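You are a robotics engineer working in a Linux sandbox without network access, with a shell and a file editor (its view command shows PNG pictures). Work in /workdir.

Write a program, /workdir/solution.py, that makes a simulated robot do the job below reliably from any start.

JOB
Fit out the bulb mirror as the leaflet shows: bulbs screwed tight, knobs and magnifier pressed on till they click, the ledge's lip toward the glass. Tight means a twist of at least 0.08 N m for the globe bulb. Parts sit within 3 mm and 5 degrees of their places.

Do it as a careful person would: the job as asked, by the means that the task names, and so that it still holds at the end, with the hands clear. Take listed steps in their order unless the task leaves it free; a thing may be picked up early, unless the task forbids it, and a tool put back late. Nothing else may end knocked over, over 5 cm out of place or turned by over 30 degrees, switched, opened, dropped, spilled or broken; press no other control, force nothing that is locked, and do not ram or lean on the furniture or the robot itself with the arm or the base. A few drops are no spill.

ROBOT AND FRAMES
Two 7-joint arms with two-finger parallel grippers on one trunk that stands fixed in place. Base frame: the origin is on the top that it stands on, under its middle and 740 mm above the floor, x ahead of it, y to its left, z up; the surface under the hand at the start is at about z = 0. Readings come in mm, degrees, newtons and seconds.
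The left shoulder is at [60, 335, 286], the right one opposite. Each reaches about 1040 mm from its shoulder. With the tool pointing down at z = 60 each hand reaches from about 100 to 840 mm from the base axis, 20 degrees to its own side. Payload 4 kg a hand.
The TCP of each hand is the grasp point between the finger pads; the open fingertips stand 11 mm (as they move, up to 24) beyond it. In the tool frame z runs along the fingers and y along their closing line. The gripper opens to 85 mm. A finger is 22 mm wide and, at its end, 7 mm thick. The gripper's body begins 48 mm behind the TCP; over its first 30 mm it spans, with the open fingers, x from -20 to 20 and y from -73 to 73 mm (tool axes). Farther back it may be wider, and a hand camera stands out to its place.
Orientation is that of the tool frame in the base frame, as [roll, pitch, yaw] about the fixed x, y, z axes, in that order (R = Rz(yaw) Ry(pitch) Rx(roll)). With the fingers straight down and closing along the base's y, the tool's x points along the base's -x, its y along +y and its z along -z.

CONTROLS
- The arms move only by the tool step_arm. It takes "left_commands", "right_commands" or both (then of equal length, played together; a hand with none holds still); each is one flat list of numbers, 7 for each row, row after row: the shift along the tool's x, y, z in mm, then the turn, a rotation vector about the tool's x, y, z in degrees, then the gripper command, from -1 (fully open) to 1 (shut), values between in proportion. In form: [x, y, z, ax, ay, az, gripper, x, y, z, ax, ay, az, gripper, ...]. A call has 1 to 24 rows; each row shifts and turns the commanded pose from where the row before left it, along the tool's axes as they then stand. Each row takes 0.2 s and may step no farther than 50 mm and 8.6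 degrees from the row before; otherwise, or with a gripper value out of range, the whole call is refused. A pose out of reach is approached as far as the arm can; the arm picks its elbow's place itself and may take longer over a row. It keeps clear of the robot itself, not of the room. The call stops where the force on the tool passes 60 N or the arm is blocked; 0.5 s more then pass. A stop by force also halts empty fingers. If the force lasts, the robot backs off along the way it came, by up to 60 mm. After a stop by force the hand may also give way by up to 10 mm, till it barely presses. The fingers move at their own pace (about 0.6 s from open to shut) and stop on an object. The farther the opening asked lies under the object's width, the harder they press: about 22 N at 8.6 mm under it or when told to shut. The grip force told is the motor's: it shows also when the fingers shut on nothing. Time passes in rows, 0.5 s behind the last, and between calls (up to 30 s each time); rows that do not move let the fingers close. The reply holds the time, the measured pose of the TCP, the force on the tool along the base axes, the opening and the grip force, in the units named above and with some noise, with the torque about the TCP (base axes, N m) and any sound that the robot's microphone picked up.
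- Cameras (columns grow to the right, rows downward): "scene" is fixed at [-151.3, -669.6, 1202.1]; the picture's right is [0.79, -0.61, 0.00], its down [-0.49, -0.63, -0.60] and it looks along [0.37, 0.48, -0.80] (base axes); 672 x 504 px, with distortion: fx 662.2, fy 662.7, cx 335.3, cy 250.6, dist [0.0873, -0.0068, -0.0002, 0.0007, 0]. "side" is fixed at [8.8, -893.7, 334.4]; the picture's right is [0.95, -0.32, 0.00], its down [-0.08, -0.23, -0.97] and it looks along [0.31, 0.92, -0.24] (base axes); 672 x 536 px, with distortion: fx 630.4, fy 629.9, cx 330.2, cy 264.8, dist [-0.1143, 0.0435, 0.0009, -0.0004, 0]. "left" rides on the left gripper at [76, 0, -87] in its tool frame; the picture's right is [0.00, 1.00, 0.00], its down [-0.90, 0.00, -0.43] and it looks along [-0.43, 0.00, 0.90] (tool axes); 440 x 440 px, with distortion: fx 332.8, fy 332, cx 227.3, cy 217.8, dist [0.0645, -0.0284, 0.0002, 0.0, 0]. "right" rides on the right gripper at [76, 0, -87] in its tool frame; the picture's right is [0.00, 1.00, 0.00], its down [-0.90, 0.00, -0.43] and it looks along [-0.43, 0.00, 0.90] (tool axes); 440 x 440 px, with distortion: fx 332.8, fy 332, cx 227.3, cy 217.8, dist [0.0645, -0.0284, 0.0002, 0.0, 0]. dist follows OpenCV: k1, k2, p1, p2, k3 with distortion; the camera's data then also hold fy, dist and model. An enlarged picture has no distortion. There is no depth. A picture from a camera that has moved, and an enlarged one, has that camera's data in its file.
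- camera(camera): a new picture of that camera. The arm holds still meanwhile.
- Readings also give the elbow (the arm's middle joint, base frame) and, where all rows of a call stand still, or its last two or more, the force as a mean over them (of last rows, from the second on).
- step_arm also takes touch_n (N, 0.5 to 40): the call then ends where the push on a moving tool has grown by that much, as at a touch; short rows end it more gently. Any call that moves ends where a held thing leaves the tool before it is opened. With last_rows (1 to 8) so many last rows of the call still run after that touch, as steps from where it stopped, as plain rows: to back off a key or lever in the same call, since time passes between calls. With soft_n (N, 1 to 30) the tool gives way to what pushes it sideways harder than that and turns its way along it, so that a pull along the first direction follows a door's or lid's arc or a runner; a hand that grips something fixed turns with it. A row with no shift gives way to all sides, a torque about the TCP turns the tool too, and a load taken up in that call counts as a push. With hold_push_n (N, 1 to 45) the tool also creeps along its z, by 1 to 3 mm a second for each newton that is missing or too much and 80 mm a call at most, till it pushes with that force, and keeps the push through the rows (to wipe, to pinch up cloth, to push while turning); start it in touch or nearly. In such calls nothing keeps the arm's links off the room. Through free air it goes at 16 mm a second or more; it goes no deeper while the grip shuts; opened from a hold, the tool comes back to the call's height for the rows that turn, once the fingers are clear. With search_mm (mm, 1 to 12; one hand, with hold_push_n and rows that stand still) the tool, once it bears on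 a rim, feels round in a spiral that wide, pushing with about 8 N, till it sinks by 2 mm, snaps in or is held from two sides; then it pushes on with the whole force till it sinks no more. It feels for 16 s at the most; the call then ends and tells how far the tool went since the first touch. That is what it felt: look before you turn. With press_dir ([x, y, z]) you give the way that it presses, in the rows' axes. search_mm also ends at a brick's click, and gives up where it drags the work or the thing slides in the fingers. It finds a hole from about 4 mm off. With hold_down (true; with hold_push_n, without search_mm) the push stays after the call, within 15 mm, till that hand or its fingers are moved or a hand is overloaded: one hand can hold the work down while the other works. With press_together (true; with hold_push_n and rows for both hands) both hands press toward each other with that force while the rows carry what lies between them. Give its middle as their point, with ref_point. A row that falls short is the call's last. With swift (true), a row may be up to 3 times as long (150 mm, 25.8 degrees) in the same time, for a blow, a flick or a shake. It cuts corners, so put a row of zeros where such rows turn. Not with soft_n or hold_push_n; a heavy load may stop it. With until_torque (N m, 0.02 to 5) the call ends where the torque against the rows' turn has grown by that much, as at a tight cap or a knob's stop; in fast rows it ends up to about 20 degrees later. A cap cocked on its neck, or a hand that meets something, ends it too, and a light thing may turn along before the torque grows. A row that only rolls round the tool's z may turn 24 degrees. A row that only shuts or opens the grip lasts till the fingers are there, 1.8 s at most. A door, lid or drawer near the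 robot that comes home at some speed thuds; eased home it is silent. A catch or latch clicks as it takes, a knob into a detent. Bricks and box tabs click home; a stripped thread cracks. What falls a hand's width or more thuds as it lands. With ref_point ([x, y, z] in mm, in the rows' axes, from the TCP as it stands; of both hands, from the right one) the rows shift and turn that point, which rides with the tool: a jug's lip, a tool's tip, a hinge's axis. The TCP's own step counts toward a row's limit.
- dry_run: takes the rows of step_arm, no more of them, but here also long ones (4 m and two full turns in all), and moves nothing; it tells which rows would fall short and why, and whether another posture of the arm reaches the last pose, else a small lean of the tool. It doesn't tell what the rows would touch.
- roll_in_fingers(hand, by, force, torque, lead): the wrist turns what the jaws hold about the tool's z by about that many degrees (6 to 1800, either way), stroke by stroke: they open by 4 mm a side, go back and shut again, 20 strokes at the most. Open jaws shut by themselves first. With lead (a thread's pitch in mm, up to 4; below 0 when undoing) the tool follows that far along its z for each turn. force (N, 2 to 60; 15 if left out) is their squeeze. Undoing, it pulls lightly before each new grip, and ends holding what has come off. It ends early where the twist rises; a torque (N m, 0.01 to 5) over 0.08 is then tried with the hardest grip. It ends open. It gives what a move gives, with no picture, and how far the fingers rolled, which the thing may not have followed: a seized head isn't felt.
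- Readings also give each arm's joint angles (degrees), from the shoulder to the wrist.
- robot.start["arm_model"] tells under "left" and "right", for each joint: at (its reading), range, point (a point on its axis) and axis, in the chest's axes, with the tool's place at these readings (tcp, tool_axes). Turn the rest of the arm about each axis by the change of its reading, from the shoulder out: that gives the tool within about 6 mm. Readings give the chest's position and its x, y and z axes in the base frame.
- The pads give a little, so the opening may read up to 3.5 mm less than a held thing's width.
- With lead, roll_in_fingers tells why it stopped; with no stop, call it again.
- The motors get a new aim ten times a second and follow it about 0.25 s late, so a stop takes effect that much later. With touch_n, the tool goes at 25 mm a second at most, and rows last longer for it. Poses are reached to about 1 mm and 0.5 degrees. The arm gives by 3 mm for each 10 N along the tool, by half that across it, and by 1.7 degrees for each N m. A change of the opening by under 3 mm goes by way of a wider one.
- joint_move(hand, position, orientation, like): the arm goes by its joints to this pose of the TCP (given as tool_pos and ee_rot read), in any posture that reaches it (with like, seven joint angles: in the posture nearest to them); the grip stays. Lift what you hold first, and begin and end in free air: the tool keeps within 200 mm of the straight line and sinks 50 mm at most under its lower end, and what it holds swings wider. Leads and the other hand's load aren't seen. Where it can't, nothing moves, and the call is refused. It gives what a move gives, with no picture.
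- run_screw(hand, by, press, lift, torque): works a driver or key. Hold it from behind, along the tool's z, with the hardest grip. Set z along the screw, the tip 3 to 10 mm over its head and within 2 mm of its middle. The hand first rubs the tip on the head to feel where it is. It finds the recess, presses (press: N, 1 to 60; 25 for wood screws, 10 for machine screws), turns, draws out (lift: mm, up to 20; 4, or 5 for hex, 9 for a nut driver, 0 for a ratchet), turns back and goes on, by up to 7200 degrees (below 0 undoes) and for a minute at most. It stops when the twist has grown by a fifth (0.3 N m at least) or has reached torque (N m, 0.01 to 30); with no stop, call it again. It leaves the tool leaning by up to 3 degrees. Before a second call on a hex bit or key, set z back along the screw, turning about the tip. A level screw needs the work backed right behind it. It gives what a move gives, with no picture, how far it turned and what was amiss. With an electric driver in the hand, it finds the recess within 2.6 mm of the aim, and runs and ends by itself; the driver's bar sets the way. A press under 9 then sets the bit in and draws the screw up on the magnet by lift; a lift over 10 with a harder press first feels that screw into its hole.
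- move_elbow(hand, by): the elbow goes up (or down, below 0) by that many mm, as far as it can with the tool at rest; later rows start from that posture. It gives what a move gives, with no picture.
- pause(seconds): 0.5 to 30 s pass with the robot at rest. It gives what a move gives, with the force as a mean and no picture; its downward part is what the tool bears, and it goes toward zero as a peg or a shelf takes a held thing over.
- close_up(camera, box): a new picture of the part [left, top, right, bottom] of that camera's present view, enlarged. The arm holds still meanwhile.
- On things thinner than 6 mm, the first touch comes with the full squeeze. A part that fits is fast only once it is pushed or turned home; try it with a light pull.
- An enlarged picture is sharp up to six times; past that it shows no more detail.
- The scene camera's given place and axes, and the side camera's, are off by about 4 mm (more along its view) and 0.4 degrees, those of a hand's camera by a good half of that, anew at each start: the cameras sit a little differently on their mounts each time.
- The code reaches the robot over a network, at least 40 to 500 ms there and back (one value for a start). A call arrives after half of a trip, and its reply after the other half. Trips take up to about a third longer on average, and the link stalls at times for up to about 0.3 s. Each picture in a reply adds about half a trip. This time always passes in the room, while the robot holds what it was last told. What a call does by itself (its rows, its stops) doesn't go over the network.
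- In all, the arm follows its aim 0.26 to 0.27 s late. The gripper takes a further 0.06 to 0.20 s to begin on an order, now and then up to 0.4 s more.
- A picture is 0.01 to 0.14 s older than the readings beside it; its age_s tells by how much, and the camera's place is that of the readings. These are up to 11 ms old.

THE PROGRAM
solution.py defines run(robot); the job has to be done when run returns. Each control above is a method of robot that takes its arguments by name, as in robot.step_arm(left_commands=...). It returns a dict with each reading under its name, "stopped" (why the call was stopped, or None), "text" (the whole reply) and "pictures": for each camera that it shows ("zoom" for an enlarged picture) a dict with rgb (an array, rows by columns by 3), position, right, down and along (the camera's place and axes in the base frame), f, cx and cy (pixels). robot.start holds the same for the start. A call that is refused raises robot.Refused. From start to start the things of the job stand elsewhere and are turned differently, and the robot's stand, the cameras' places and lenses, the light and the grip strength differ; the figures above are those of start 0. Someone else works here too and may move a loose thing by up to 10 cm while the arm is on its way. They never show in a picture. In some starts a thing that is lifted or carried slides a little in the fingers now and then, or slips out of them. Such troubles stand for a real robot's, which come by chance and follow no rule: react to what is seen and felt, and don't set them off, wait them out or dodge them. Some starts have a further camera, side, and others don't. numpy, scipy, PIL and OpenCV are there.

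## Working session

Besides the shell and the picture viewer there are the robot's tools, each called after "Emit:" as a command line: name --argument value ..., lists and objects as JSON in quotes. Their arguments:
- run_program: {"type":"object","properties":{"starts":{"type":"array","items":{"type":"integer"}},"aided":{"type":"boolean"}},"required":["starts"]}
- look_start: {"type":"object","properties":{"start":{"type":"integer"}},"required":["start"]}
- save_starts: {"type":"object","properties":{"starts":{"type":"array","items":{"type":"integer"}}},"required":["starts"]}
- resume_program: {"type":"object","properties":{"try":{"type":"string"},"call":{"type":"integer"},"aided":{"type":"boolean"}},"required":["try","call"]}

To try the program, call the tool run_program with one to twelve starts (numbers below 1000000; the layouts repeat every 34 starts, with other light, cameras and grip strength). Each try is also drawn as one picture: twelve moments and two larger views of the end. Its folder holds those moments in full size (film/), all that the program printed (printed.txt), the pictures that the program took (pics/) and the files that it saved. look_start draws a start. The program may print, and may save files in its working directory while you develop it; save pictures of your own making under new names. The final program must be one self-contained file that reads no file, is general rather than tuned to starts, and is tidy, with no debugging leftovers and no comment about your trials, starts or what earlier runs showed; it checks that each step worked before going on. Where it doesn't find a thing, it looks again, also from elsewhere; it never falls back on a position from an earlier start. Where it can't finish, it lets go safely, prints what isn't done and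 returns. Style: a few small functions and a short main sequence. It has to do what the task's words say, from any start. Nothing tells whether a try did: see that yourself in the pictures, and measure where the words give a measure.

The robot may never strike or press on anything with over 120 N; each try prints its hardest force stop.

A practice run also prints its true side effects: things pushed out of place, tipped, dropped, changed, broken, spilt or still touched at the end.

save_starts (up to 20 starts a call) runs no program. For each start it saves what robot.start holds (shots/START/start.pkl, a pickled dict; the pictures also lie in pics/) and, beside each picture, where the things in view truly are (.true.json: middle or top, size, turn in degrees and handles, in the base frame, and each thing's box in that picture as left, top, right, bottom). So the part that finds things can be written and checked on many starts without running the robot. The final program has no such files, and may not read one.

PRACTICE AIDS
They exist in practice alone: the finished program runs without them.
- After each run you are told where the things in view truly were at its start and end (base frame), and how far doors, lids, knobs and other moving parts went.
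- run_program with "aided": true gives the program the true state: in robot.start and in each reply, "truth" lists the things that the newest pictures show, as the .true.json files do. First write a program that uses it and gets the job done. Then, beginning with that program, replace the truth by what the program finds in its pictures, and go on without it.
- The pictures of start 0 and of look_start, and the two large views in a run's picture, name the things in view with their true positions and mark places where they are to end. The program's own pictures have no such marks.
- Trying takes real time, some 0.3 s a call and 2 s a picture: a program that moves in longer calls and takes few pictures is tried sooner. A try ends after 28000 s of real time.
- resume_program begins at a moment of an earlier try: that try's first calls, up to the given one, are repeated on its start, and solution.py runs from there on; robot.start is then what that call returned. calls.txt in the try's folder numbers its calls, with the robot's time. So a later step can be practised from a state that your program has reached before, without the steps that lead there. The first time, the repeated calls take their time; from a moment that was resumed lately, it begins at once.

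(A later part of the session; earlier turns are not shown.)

View /workdir/v/a.png

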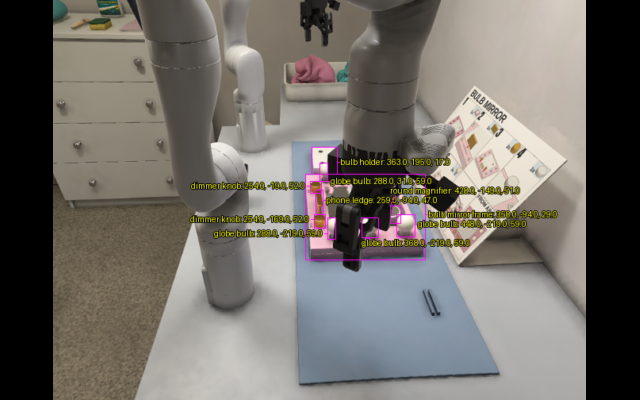

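```bash
cd /workdir && cat build.sh && wc -l src/*.py && ls runs | tail -20
```

```text
#!/bin/bash
# ./build.sh            -> final solution.py ;  ./build.sh dev/trace.py [dev/x.py] -> with dev additions
cd /workdir; cat src/*.py "$@" > solution.py; python3 -c "import ast;ast.parse(open('solution.py').read())" && wc -l solution.py
   78 src/10_geometry.py
   83 src/20_shapes.py
   62 src/25_hand.py
  161 src/30_vision.py
  197 src/35_finding.py
  162 src/40_arms.py
  161 src/50_planning.py
  180 src/60_work.py
  232 src/70_skills.py
 1316 total
017_start102
017_start103
017_start107
017_start110
017_start111
017_start115
017_start116
017_start131
018_start104
018_start109
018_start114
018_start117
018_start118
018_start119
018_start120
018_start121
018_start124
018_start125
018_start127
018_start149
```

```bash
cd /workdir && cat src/00*.py src/10_geometry.py src/20_shapes.py src/25_hand.py 2>/dev/null
```

```text
"""Fits out the bulb mirror in the leaflet's order: ledge, knobs, magnifier, left bulbs, right bulbs.

Lengths are in mm and angles in degrees. A pose is a 4 x 4 matrix, in the base frame unless said otherwise.
"""
from collections import namedtuple
from contextlib import suppress
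from functools import lru_cache
from itertools import islice, product

import cv2
import numpy as np
from scipy import ndimage
from scipy.spatial import ConvexHull
from scipy.spatial.transform import Rotation

X, Y, Z = np.eye(3)


class Trouble(Exception):
    """A step did not work out."""


# ---------------------------------------------------------------- poses

def pose(position=(0, 0, 0), axes=np.eye(3)):
    matrix = np.eye(4)
    matrix[:3, :3], matrix[:3, 3] = axes, position
    return matrix


def shift(x=0, y=0, z=0):
    return pose((x, y, z))


def turn(x=0, y=0, z=0):
    return pose(axes=cv2.Rodrigues(np.radians([x, y, z]))[0])


def nudge(six):
    """The pose for a shift and a rotation vector."""
    return pose(six[:3], turn(*six[3:])[:3, :3])


def difference(start, end):
    """The shift and the rotation vector, in the axes of start, that lead to end."""
    step = inv(start) @ end
    return np.r_[step[:3, 3], Rotation.from_matrix(step[:3, :3]).as_rotvec(degrees=True)]


def inv(matrix):
    return np.linalg.inv(matrix)


def apply(matrix, points):
    return np.asarray(points) @ matrix[:3, :3].T + matrix[:3, 3]


def raised(matrix, height):
    return shift(z=height) @ matrix


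def norm(vectors):
    return np.linalg.norm(vectors, axis=-1)


def unit(vectors):
    return vectors / np.maximum(norm(vectors), 1e-9)[..., None]


def angle(a, b):
    return np.degrees(np.arccos(np.clip(np.dot(unit(a), unit(b)), -1, 1)))


def tipped(start, end):
    """The shortest turn that takes one direction to another."""
    aside = np.cross(start, [0.1, 0.7, 0.3]) * 1e-9
    axis = np.cross(start, end) + aside
    return turn(*axis / norm(axis) * angle(start, end))


# ---------------------------------------------------------------- shapes

def box(xs, ys, zs):
    return np.array(list(product(xs, ys, zs)), float)


def lathe(*profile, at=(0, 0), sides=36):
    """The corners of a body of revolution about z, from pairs of radius and height."""
    around = np.linspace(0, 2 * np.pi, sides, endpoint=False)
    return np.array([(at[0] + r * np.cos(a), at[1] + r * np.sin(a), z) for r, z in profile for a in around])


def directions(count):
    """Unit vectors spread evenly over the sphere."""
    z = np.linspace(-1, 1, 2 * count + 1)[1::2]
    around = np.arange(count) * np.pi * (3 - 5 ** 0.5)
    return np.c_[np.sqrt(1 - z * z) * np.cos(around), np.sqrt(1 - z * z) * np.sin(around), z]


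class Shape:
    """A body of convex pieces. A camera knows it by its flat marks and, if it has a tint, by its outline."""

    def __init__(self, name, pieces, marks=(), tint=None, hidden_under=-np.inf):
        self.name, self.pieces, self.marks, self.tint, self.hidden_under = name, pieces, marks, tint, hidden_under

    def sunk(self, level):
        """The same shape, with what lies under that level of its own out of sight."""
        return Shape(self.name, self.pieces, self.marks, self.tint, level)


class Thing:
    def __init__(self, shape, where):
        self.shape, self.pose = shape, where

    @property
    def centre(self):
        return self.pose[:3, 3]

    def pieces(self):
        return [apply(self.pose, piece) for piece in self.shape.pieces]


# The frame's origin lies on its top face, with y toward the top of the mirror.
FACE = 39.7  # the height of that face: the thickness of the frame and the work board
SLOT = (0, -109)
KNOB_PINS = [(-75, -109), (75, -109)]
MAGNIFIER_PIN = (55, 65)
SOCKETS = [(x, y) for x in (-125, 125) for y in (5, -75, 85)]
FRAME = Shape("frame",
              [box((-160, 160), (-135, 125), (-34, 0))]
              + [lathe((8, 0), (3, 12), at=pin, sides=8) for pin in KNOB_PINS + [MAGNIFIER_PIN]]
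              + [lathe((15, 0), (15, 4), at=socket, sides=8) for socket in SOCKETS],
              [lathe((15, 4), at=socket) for socket in SOCKETS]
              + [lathe((8, 2), at=pin) for pin in KNOB_PINS + [MAGNIFIER_PIN]]
              + [box((-35.5, 35.5), (-112.1, -105.9), [0]), box((-91.7, 91.7), (-82.8, 110.7), [0.7])])

# The work board carries the bulb holder and a low rack.
BOARD = Shape("work board",
              [box((-170, 170), (-450, 450), (-6, 0)), box((-106, 106), (222, 358), (0, 21)),
               box((91, 109), (-330, -270), (0, 10))],
              [box((-170, 170), (-450, 450), [0]), box((-106, 106), (222, 358), [21])]
              + [lathe((7.5, 21), at=hole) for hole in product((-76, 0, 76), (252, 328))])

# The leaflet leans back from its foot, with the wall behind it.
SHEET = np.vstack([box([0], (-210, 210), [2]), box([150], (-210, 210), [262])])
LEAFLET = Shape("leaflet", [np.vstack([SHEET, box([190], (-210, 210), (0, 265))]),
                            box((185, 400), (-800, 800), (0, 900))], [SHEET])

TRUNK = Shape("trunk", [lathe((47, 0), (47, 45)), lathe((35, 45), (35, 85)), box((-105, 75), (-25, 25), (85, 105)),
                        np.vstack([lathe((17, 105)), lathe((17, 900), at=(-160, 0))])]
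              + [lathe((53, 0), (53, 700), at=(60, y)) for y in (-330, 330)])

KNOB = Shape("knob", [lathe((13.3, -10), (14, -9), (14, 8.5), (12.5, 10))], tint="gold")
MAGNIFIER = Shape("magnifier", [lathe((26, -9), (27, -8), (27, 7.5), (26, 9))], [lathe((24, 9))], tint="any")

# The bulb's origin is the middle of its globe; the ledge's is that of its plate, with y toward the lip's side.
GLOBE = 19.9
STEM = [(12.7, -15.5), (10.7, -31.5), (6.8, -31.6), (6.8, -48.5), (3.5, -51.5)]
BULB = Shape("bulb", [directions(400) * GLOBE, lathe(*STEM[:2]), lathe(*STEM[2:])], tint="any")
LEDGE = Shape("ledge", [np.vstack([box(*(np.outer([34.1, 1.6, 22.1] + 0.9 * axis, (-1, 1)))) for axis in (X, Y, Z)]),
                        box((-35, 35), (1, 11.5), (19, 23))], tint="gold")


# ---------------------------------------------------------------- the hand

DOWN = turn(x=180)  # the tool with its fingers straight down


def fingertip(width):
    """How far the fingertips stand beyond the TCP at that opening."""
    return 10.9 + 55 * (np.sqrt(1 - (width / 114.3 - 0.089) ** 2) - 0.756)


def finger_pieces(width):
    """The pieces of both fingers in the tool's axes, each with eight corners."""
    tip, inner = fingertip(width), width / 2
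    pad = box((-11, 11), (inner, inner + 7.5), (tip - 38, tip))
    back = box((-11, 11), (inner + 7, inner + 14), (tip - 45, tip - 6))
    link = box((-18, 18), (inner + 2, inner + 33), (0, tip - 38))
    link[::2] = box((-20, 20), (5, 64 + width / 8), [-58 - width / 5])
    return [piece * [1, side, 1] for piece in (pad, back, link) for side in (-1, 1)]


# The gripper's body, the camera with its mount, and the wrist.
BODY = [box((-22, 22), (-40, 40), (-100, -48)), box((-40, 40), (-66, 66), (-100, -70)),
        box((-58, 103), (-18, 18), (-137, -80)), box((-48, 83), (-50, 50), (-171, -134)),
        box((-48, 48), (-48, 48), (-360, -171))]


@lru_cache(None)
def skin(*widths):
    """Points all over the hand, with the fingers at these openings and a little room around the body."""
    body = [piece + 4 * np.sign(piece - piece.mean(axis=0)) for piece in BODY]
    points = []
    for piece in [piece for width in widths for piece in finger_pieces(width)] + body:
        corners = piece.reshape(2, 2, 2, 3)
        counts = [norm(np.diff(corners, axis=k)).max() // 13 + 2 for k in range(3)]
        grid = ndimage.zoom(corners, [count / 2 for count in counts] + [1], order=1, mode="nearest")
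        points.append(grid[~ndimage.binary_erosion(np.ones(grid.shape[:3]))])
    return np.vstack(points)


def opening_for(width):
    return min(width + 16, 85)


# A grip is the tool's pose in the part's axes, with the part's width between the pads.
# One that is not firm is only good for lifting the part out of a corner.
Grip = namedtuple("Grip", "pose width firm", defaults=[True])


def grips(width, depth, centre=(0, 0, 0), azimuths=range(0, 360, 10), tilts=range(-180, 180, 10), skews=(0,), firm=True):
    """Grips that close across the part's z axis, or skew to that, with the fingertips that far past the centre."""
    back = DOWN @ shift(z=depth - fingertip(width))
    return [Grip(shift(*centre) @ turn(z=azimuth) @ turn(x=skew) @ turn(y=tilt) @ back, width, firm)
            for azimuth, skew, tilt in product(azimuths, skews, tilts)]


GRIPS = {KNOB: grips(28, 5), MAGNIFIER: grips(54, 5),
         BULB: grips(40, 14) + grips(40, 14, tilts=range(-120, 121, 15), skews=(-28, 28))
         + grips(39, 3, tilts=range(-120, 121, 15), skews=(-35, 0, 35), firm=False),
         LEDGE: grips(14, 10, (0, 4.5, 13), (0, 180), (0, -15, 15)) + grips(70, 3, (0, 0, 16), (90, 270))
         + [Grip(turn(y=90) @ grip.pose, 46) for grip in grips(46, 5.5, azimuths=(90, 270))]}
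```

```bash
cd /workdir && cat src/30_vision.py src/35_finding.py
```

```text
# ---------------------------------------------------------------- seeing

def tints_of(rgb):
    """The picture as it is, and channels in which gold and pink reach about 100."""
    r, g, b = np.moveaxis(rgb, -1, 0)
    return {"any": rgb, "gold": 125 * (np.minimum(r, g) - b) / (g + 20), "pink": 750 * ((r + b) / 2 - g) / (g + 20)}


def camera_of(picture):
    return pose(picture["position"], np.c_[picture["right"], picture["down"], picture["along"]])


class View:
    """A picture of a hand's camera, with the parts masked that the own fingers hide."""

    def __init__(self, picture, arm):
        self.arm, self.tool = arm, arm.pose
        self.f, self.middle = picture["f"], np.array([picture["cx"], picture["cy"]])
        self.given = camera_of(picture)
        self.tints = tints_of(cv2.GaussianBlur(picture["rgb"].astype(np.float32), (0, 0), 0.8))
        self.free = np.ones(picture["rgb"].shape[:2], np.float32)
        self.hide(apply(self.tool, piece) for piece in finger_pieces(arm.width))

    @property
    def camera(self):
        return self.given @ nudge(self.arm.mount)

    def pixels(self, points, matrix=None):
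        """Where points show in the picture, and their depth; matrix takes them to the camera's axes."""
        local = apply(inv(self.camera) if matrix is None else matrix, points)
        depth = np.maximum(local[..., 2], 1)
        return self.middle + self.f * local[..., :2] / depth[..., None], depth

    def rays(self, pixels):
        return unit(np.c_[(pixels - self.middle) / self.f, np.ones(len(pixels))]) @ self.camera[:3, :3].T

    def hide(self, pieces):
        for piece in pieces:
            hull = cv2.convexHull(np.clip(self.pixels(piece)[0], -9000, 9000).astype(np.int32))
            cv2.fillConvexPoly(self.free, hull, 0)
            cv2.polylines(self.free, [hull], True, 0, 5)

    def sees(self, pixels):
        return sample(self.free, pixels, 0)[..., 0] > 0.99

    def grain(self):
        """For each pixel the direction across its edge, as a complex number of twice the angle and size up to 1."""
        slopes = [cv2.Sobel(self.tints["any"], -1, 1 - k, k) / 4 for k in (0, 1)]
        doubled = ((slopes[0] + 1j * slopes[1]) ** 2).sum(axis=2)
        return self.free * doubled / (abs(doubled) + 150)


def sample(image, pixels, outside=np.nan):
    flat = pixels.reshape(-1, 2).astype(np.float32)
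    rows = np.resize(flat, (len(flat) // 1000 + 1, 1000, 2))
    values = cv2.remap(image, rows, None, cv2.INTER_LINEAR, borderValue=[outside] * 4).reshape(rows.size // 2, -1)
    return values[:len(flat)].reshape(*pixels.shape[:-1], values.shape[1])


def outline(view, pieces, matrix, solid):
    """Points along the visible outline of convex pieces, with their pixels and outward normals there."""
    hulls = []
    for piece in pieces:
        pixels, depth = view.pixels(piece, matrix)
        if depth.min() > 20:
            order = cv2.convexHull(pixels.astype(np.float32), returnPoints=False)[:, 0]
            order = np.r_[order, order[0]]
            hulls.append((piece[order], pixels[order[:-1]], unit(np.diff(pixels[order], axis=0)[:, ::-1] * [1, -1])))
    found = [np.zeros((0, 7))]
    for ring, _, normals in hulls:
        run = np.r_[0, np.cumsum(norm(np.diff(ring, axis=0)))]
        steps = np.arange(1, run[-1], max(2, run[-1] / 120))
        points = np.c_[tuple(np.interp(steps, run, column) for column in ring.T)]
        pixels, depth = view.pixels(points, matrix)
        normals = normals[np.searchsorted(run, steps, "right") - 1]
        beside = pixels + normals * (view.f / depth)[:, None]
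        keep = view.sees(pixels)
        for other, vertices, outward in hulls:
            if solid and other is not ring:
                keep &= (beside @ outward.T - (vertices * outward).sum(axis=1)).max(axis=1) > 0
        found.append(np.c_[points, pixels, normals][keep])
    return np.vstack(found)


def edges(view, shape, matrix, span):
    """For the shape's lines: points, the edge nearby (pixel, normal), how clear it is (0 to 1), and how far off."""
    eye = inv(matrix)[:3, 3]
    marks = [mark for mark in shape.marks if (eye[2] - mark[0, 2]) * (mark[0, 2] + 0.1) > 0]
    lines = np.vstack([outline(view, shape.pieces if shape.tint else [], matrix, True),
                       outline(view, marks, matrix, False)])
    points, pixels, normals = np.split(lines[lines[:, 2] > shape.hidden_under], [3, 5], axis=1)
    scale = view.f / view.pixels(points, matrix)[1]
    offsets = np.maximum(span * scale, 2.5)[:, None] * np.linspace(-1, 1, 21)
    probes = pixels[:, None] + offsets[..., None] * normals[:, None]
    image, step = view.tints[shape.tint or "any"], (normals * np.maximum(offsets[:, 11:12], 1))[:, None]
    across, along = (np.nan_to_num(sample(image, probes - way) - sample(image, probes + way))
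                     for way in (step, step[..., ::-1] * [1, -1]))
    rise = across[..., 0] if shape.tint == "gold" else norm(across)
    rise = np.maximum(rise - norm(along), 0) * view.sees(probes)
    peaks = (rise[:, 1:-1] >= rise[:, :-2]) & (rise[:, 1:-1] > rise[:, 2:])
    merit = peaks * np.sqrt(rise[:, 1:-1]) * (1 - 0.6 * np.linspace(-0.9, 0.9, 19) ** 2)
    rows, best = np.arange(len(points)), merit.argmax(axis=1) + 1
    before, top, after = (rise[rows, best + k] for k in (-1, 0, 1))
    between = np.clip((after - before) / (2 * (2 * top - before - after) + 1e-6), -0.5, 0.5)
    off = offsets[rows, best] + between * offsets[:, 11]
    clear = peaks[rows, best - 1] * top ** 2 / (top ** 2 + 64)
    return points, pixels + off[:, None] * normals, normals, clear, abs(off) / np.maximum(scale, 1)


def adjust(views, shape, place, sigma, spans):
    """Fits the numbers, each expected within sigma of 0, that place(numbers, view) turns into a pose in a camera."""
    def gaps(numbers):
        found = [np.zeros(0)]
        for view, (points, targets, normals, _, _) in zip(views, seen):
            pixels, depth = view.pixels(points, place(numbers, view))
            found.append(((pixels - targets) * normals).sum(axis=1) * depth / view.f / (span / 4))
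        return np.concatenate(found)

    numbers, prior = np.zeros(len(sigma)), np.diag(1 / np.square(sigma))
    for span in spans:
        seen = [edges(view, shape, place(numbers, view), span) for view in views]
        trust = np.concatenate([[]] + [clear / np.sqrt(len(clear) + 1) for *_, clear, _ in seen])
        gap = gaps(numbers)
        slopes = np.array([(gaps(numbers + 0.01 * row) - gap) / 0.01 for row in np.eye(len(sigma))])
        step = np.zeros(len(sigma))
        for width in (9, 4, 2, 1, 1):
            weighted = slopes * trust / (1 + (gap + step @ slopes) ** 2 / width)
            step = -np.linalg.solve(weighted @ slopes.T + prior, weighted @ gap + prior @ numbers)
        numbers = numbers + step
    return numbers


def agreement(views, shape, where):
    """The share of the shape's visible lines that lie on edges in the pictures."""
    seen = [edges(view, shape, inv(view.camera) @ where, 2) for view in views]
    return sum(clear[off < 1].sum() for *_, clear, off in seen) / (sum(len(off) for *_, off in seen) + 15)


def fit(views, shape, guess, sigma=(8, 8, 8, 15, 15, 15), spans=(7, 5, 3.5, 2.5, 1.5, 1), axes=np.eye(3)):
    """The pose near the guess that fits the pictures best, and its agreement; sigma is meant along the axes."""
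    pivot = pose(guess[:3, 3], axes)
    before, after = {view: inv(view.camera) @ pivot for view in views}, inv(pivot) @ guess
    six = adjust(views, shape, lambda six, view: before[view] @ nudge(six) @ after, sigma, spans)
    where = pivot @ nudge(six) @ after
    return where, agreement(views, shape, where)


def calibrate(views, frame):
    """Finds how the cameras really sit on the hands, from views of the frame from several sides."""
    arms = list(dict.fromkeys(view.arm for view in views))
    level = shift(*frame.centre[:2], FACE) @ turn(z=np.degrees(np.arctan2(frame.pose[1, 0], frame.pose[0, 0])))

    def place(numbers, view):
        return inv(view.given @ nudge(numbers[6 + 6 * arms.index(view.arm):][:6])) @ level @ nudge(numbers[:6])

    sigma = [9, 9, 0.1, 0.1, 0.1, 9] + [3, 3, 4, 0.4, 0.4, 0.4] * len(arms)
    numbers = adjust(views, FRAME, place, sigma, (9, 7, 5, 3, 2, 1.2, 1, 0.8)).reshape(-1, 6)
    for arm, mount in zip(arms, numbers[1:]):
        arm.mount = mount


# ---------------------------------------------------------------- finding things

CELL = 2.0
CORNER = np.array([-200.0, -760.0])
GROUND = CORNER + CELL * np.moveaxis(np.indices((520, 760)), 0, -1)
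SEARCHED = (abs(GROUND[..., 1]) < 640) & (GROUND[..., 0] > 0) & (GROUND[..., 0] < 740)


def cells(points):
    """The ground cells under the points."""
    index = np.rint((points[..., :2] - CORNER) / CELL).astype(int)
    return tuple(np.clip(index[..., k], 0, GROUND.shape[k] - 1) for k in (0, 1))


def views_of(views, point, count=5):
    """The nearest views that show the point."""
    showing = [view for view in views if view.sees(view.pixels(point[None])[0])[0]]
    return sorted(showing, key=lambda view: norm(view.camera[:3, 3] - point))[:count]


def distinct(rated, apart):
    """Of rated poses, the best ones first, without those that lie near a better one."""
    kept = []
    for _, where in sorted(rated, key=lambda pair: -pair[0]):
        if all(norm(where[:2, 3] - other[:2, 3]) > apart for other in kept):
            kept.append(where)
    return kept


def mosaic(views, tint, z, area):
    """For each ground cell of the area, the share of the views that show the tint there at that height."""
    points, tinted, seen = np.insert(GROUND[area], 2, z, axis=1), 0, 0
    for view in views:
        pixels = view.pixels(points)[0]
        sees = view.sees(pixels)
        tinted, seen = tinted + sees * (sample(view.tints[tint], pixels)[:, 0] > 50), seen + sees
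    share = np.zeros(area.shape, np.float32)
    share[area] = tinted / np.maximum(seen, 2)
    return share


def rectangles(views, tint, size, z, area, count):
    """The poses at that height at which a rectangle of that size best covers a tinted patch."""
    share, inner = mosaic(views, tint, z, area), (np.array(size)[::-1] / CELL).astype(int) | 1
    left, top, columns, rows = cv2.boundingRect((share > 0.3).astype(np.uint8))
    side, found = int(np.hypot(columns, rows)) + 30, []
    for yaw in np.arange(0, 180, np.degrees(16 / norm(size))):
        matrix = cv2.getRotationMatrix2D((0, 0), -yaw, 1)
        matrix[:, 2] = side / 2 - matrix[:, :2] @ [left + columns / 2, top + rows / 2]
        turned = cv2.warpAffine(share, matrix, (side, side))
        inside, around = (cv2.boxFilter(turned, -1, inner + rim, normalize=False, borderType=0) for rim in (0, 8))
        merit = (2 * inside - around) / inner.prod()
        for _ in range(count):
            _, best, _, at = cv2.minMaxLoc(merit)
            cv2.circle(merit, at, int(inner.min()), 0, -1)
            column, row = cv2.invertAffineTransform(matrix) @ np.r_[at, 1]
            found.append((best, shift(*CORNER + CELL * np.array([row, column]), z) @ turn(z=yaw)))
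    return distinct([(merit, where) for merit, where in found if merit > 0.15], min(size) / 2)[:count]


def round_spots(views, radius, heights, area, count):
    """The places where the views show a round outline of that radius; each edge pixel votes for its middle."""
    coarse, area = GROUND[::2, ::2], area[::2, ::2]
    votes, seen = np.zeros((2, len(heights), *area.shape))
    for view in views:
        grain = view.grain()
        thin = (cv2.Canny(view.tints["any"].astype(np.uint8), 10, 20) > 0) & (abs(grain) > 0.1)
        pixels, across = np.argwhere(thin)[:, ::-1], np.sqrt(grain[thin])
        rays, eye = view.rays(pixels), view.camera[:3, 3]
        normals = radius * unit(np.cross(rays, view.rays(pixels + np.c_[-across.imag, across.real])))
        for k, z in enumerate(heights):
            for start in (eye + normals, eye - normals):
                length = (z - start[:, 2]) / np.minimum(rays[:, 2], -0.1)
                rows, columns = cells(start + length[:, None] * rays + CELL / 2)
                np.add.at(votes[k], (rows // 2, columns // 2), abs(across) * length / view.f)
            seen[k][area] += view.sees(view.pixels(np.insert(coarse[area], 2, z, axis=1))[0])
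    merit = ndimage.gaussian_filter(votes, (0, 0.7, 0.7)) - ndimage.gaussian_filter(votes, (0, 2, 2))
    merit *= (seen > 1) / (seen + 1)
    peaks = np.argwhere((merit == ndimage.maximum_filter(merit, 5)) & (merit > merit.max() / 8))
    return distinct([(merit[k, i, j], shift(*coarse[i, j], heights[k])) for k, i, j in peaks], radius / 2)[:count]


def lineness(view, points, tangents, blur):
    """How well edges of the view run through the points along the tangents, from -1 to 1."""
    grain = view.grain()
    pixels, depth = view.pixels(points)
    grain = cv2.GaussianBlur(np.dstack([grain.real, grain.imag]), (0, 0), blur * view.f / depth.mean())
    along = unit(view.pixels(points + tangents)[0] - pixels) @ [1, 1j]
    return -((sample(grain, pixels, 0) @ [1, 1j]) * along.conj() ** 2).real


def best_fit(views, shape, guesses, **options):
    """Of several guesses at one thing: the best agreement that fitting reaches, and that pose."""
    fits = [fit(views_of(views, guess[:3, 3]), shape, guess, **options)[::-1] for guess in guesses]
    return max(fits, key=lambda pair: pair[0], default=(0, None))


def find_large(views, shape, guesses, play):
    """Finds a large flat thing, whose height and slope are known to within its play."""
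    sigma = (15, 15, play, play / 4, play / 4, 4)
    agreeing, where = best_fit(views, shape, guesses, sigma=sigma, spans=(14, 10, 7, 5, 3, 2, 1.5))
    if agreeing < 0.3:
        raise Trouble(f"the {shape.name} is not to be seen")
    return Thing(shape, fit(views, shape, where, sigma)[0])


def find_frame(views):
    spots = rectangles(views, "pink", (320, 260), FACE, SEARCHED, 1)
    return find_large(views, FRAME, [spot @ turn(z=yaw) @ shift(y=5) for spot in spots for yaw in (0, 180)], 2)


def find_facing(views, shape, xs, z):
    """Finds the board or the leaflet, which face the robot, by their straight edges."""
    places = box(np.arange(*xs, 6), np.arange(-300, 300, 6), [z])
    sides = np.array([mark[ends] for mark in shape.marks if len(mark) == 4
                      for ends in ([0, 1], [0, 2], [1, 3], [2, 3])])
    points, tangents = np.linspace(sides[:, 0], sides[:, 1], 8, axis=1), unit(np.diff(sides, axis=1))
    merit = sum(lineness(view, places[:, None, None] + points, tangents, 4) for view in views)
    merit = np.sqrt(np.maximum(merit.mean(axis=2), 0)).sum(axis=1)
    guesses = distinct([(merit[k], shift(*places[k])) for k in np.argsort(-merit)[:60]], 15)
    return find_large(views, shape, guesses[:4], 0.02)


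def stem_axes(views, centre):
    """Likely axes of a lying or leaning bulb with its globe there: both flanks of the stem lie on edges."""
    axes = directions(3000)
    axes = axes[(abs(axes[:, 2]) < 0.72) & (centre[2] - 48 * axes[:, 2] > 2)]
    heights = np.arange(-18, -49, -3)
    radii = np.interp(-heights, [-z for _, z in STEM], [r for r, _ in STEM])[:, None]
    merit = 0
    for view in views:
        ray = unit(centre - view.camera[:3, 3])
        middle, aside = heights[:, None] * axes[:, None], radii * unit(np.cross(axes, ray))[:, None]
        flanks = np.maximum(lineness(view, centre + middle + np.array([aside, -aside]), axes[:, None], 1.2), -0.1)
        shown = norm(np.cross(middle + aside, ray)) > GLOBE + 2
        merit = merit + (shown * (flanks.min(axis=0) + 0.2 * flanks.max(axis=0) - 0.1)).sum(axis=1)
    best = distinct([(merit[k], shift(*axes[k])) for k in np.argsort(-merit)[:200]], 0.3)
    return [where[:3, 3] for where in best[:3]]


def find_bulbs(views, area):
    globe, rated = Shape("globe", BULB.pieces[:1], tint="any"), []
    for spot in round_spots(views, GLOBE, np.arange(18, 92, 6), area, 30 if area is SEARCHED else 4):
        agreeing, where = best_fit(views, globe, [spot], sigma=(5, 5, 8, 0.1, 0.1, 0.1))
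        if agreeing > 0.3:
            axes = stem_axes(views_of(views, where[:3, 3], 9), where[:3, 3]) + [Z] * int(where[2, 3] > 47)
            guesses = [shift(*where[:3, 3]) @ tipped(Z, axis) for axis in axes]
            rated.append(best_fit(views, BULB, guesses, sigma=(1, 1, 1, 3, 3, 3), spans=(2.5, 1.5, 1)))
    return rated


def hole_in(views, face):
    """How clearly the views show a dark hole in the middle of a face; below 0 if they show that there is none."""
    evidence = 0
    for view in views:
        facing = unit(view.camera[:3, 3] - face[:3, 3]) @ face[:3, 2]
        pixels = view.pixels(apply(face, lathe((1.5, 0), (8, 0), sides=8)))[0]
        if facing > 0.25 and view.sees(pixels).all():
            middle, around = sample(view.tints["any"], pixels).sum(axis=1).reshape(2, 8) + 1
            evidence += facing * (0.65 - min(middle.min() / around.min(), 1))
    return evidence


def hole_down(views, shape, rated):
    """Turns the rated poses of a knob or magnifier so that the face with the hole is the underside."""
    top = shift(z=shape.pieces[0][:, 2].max())
    return [(agreeing, min((where, where @ turn(x=180)), key=lambda way: hole_in(views, way @ top)))
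            for agreeing, where in rated]


def find_magnifiers(views, area):
    spots = round_spots(views, 25.5, np.arange(12, 66, 6), area, 6 if area is SEARCHED else 2)
    guesses = [shift(z=z) @ turn(x=flip) for z, flip in ((-6, 0), (-1, 0), (4, 0), (-3, 180))]
    return hole_down(views, MAGNIFIER, [best_fit(views, MAGNIFIER, [spot @ guess for guess in guesses],
                                                 sigma=(4, 4, 4, 6, 6, 6)) for spot in spots])


def find_gold(views, area, shape, rests):
    """Finds gold parts; each way to rest is told by the size from above, the middle's height and the attitudes."""
    return [best_fit(views, shape, [spot @ turn(z=yaw) @ attitude], sigma=(5, 5, 5, 8, 8, 8))
            for (size, height, attitudes), floor in product(rests, (5, 40))
            for spot in rectangles(views, "gold", size, floor + height, area, 4 if area is SEARCHED else 2)
            for attitude, yaw in product(attitudes, (0, 180))]


def find_knobs(views, area):
    return hole_down(views, KNOB, find_gold(views, area, KNOB, [((26, 26), 10, [turn()]), ((26, 20), 14, [turn(x=90)])]))


def find_ledges(views, area):
    return find_gold(views, area, LEDGE, [((70, 46), 4, [turn(x=90), turn(x=-102)]),
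                                          ((70, 14), 23, [turn(), turn(x=180)])])


FINDERS = {LEDGE: find_ledges, KNOB: find_knobs, MAGNIFIER: find_magnifiers, BULB: find_bulbs}
```

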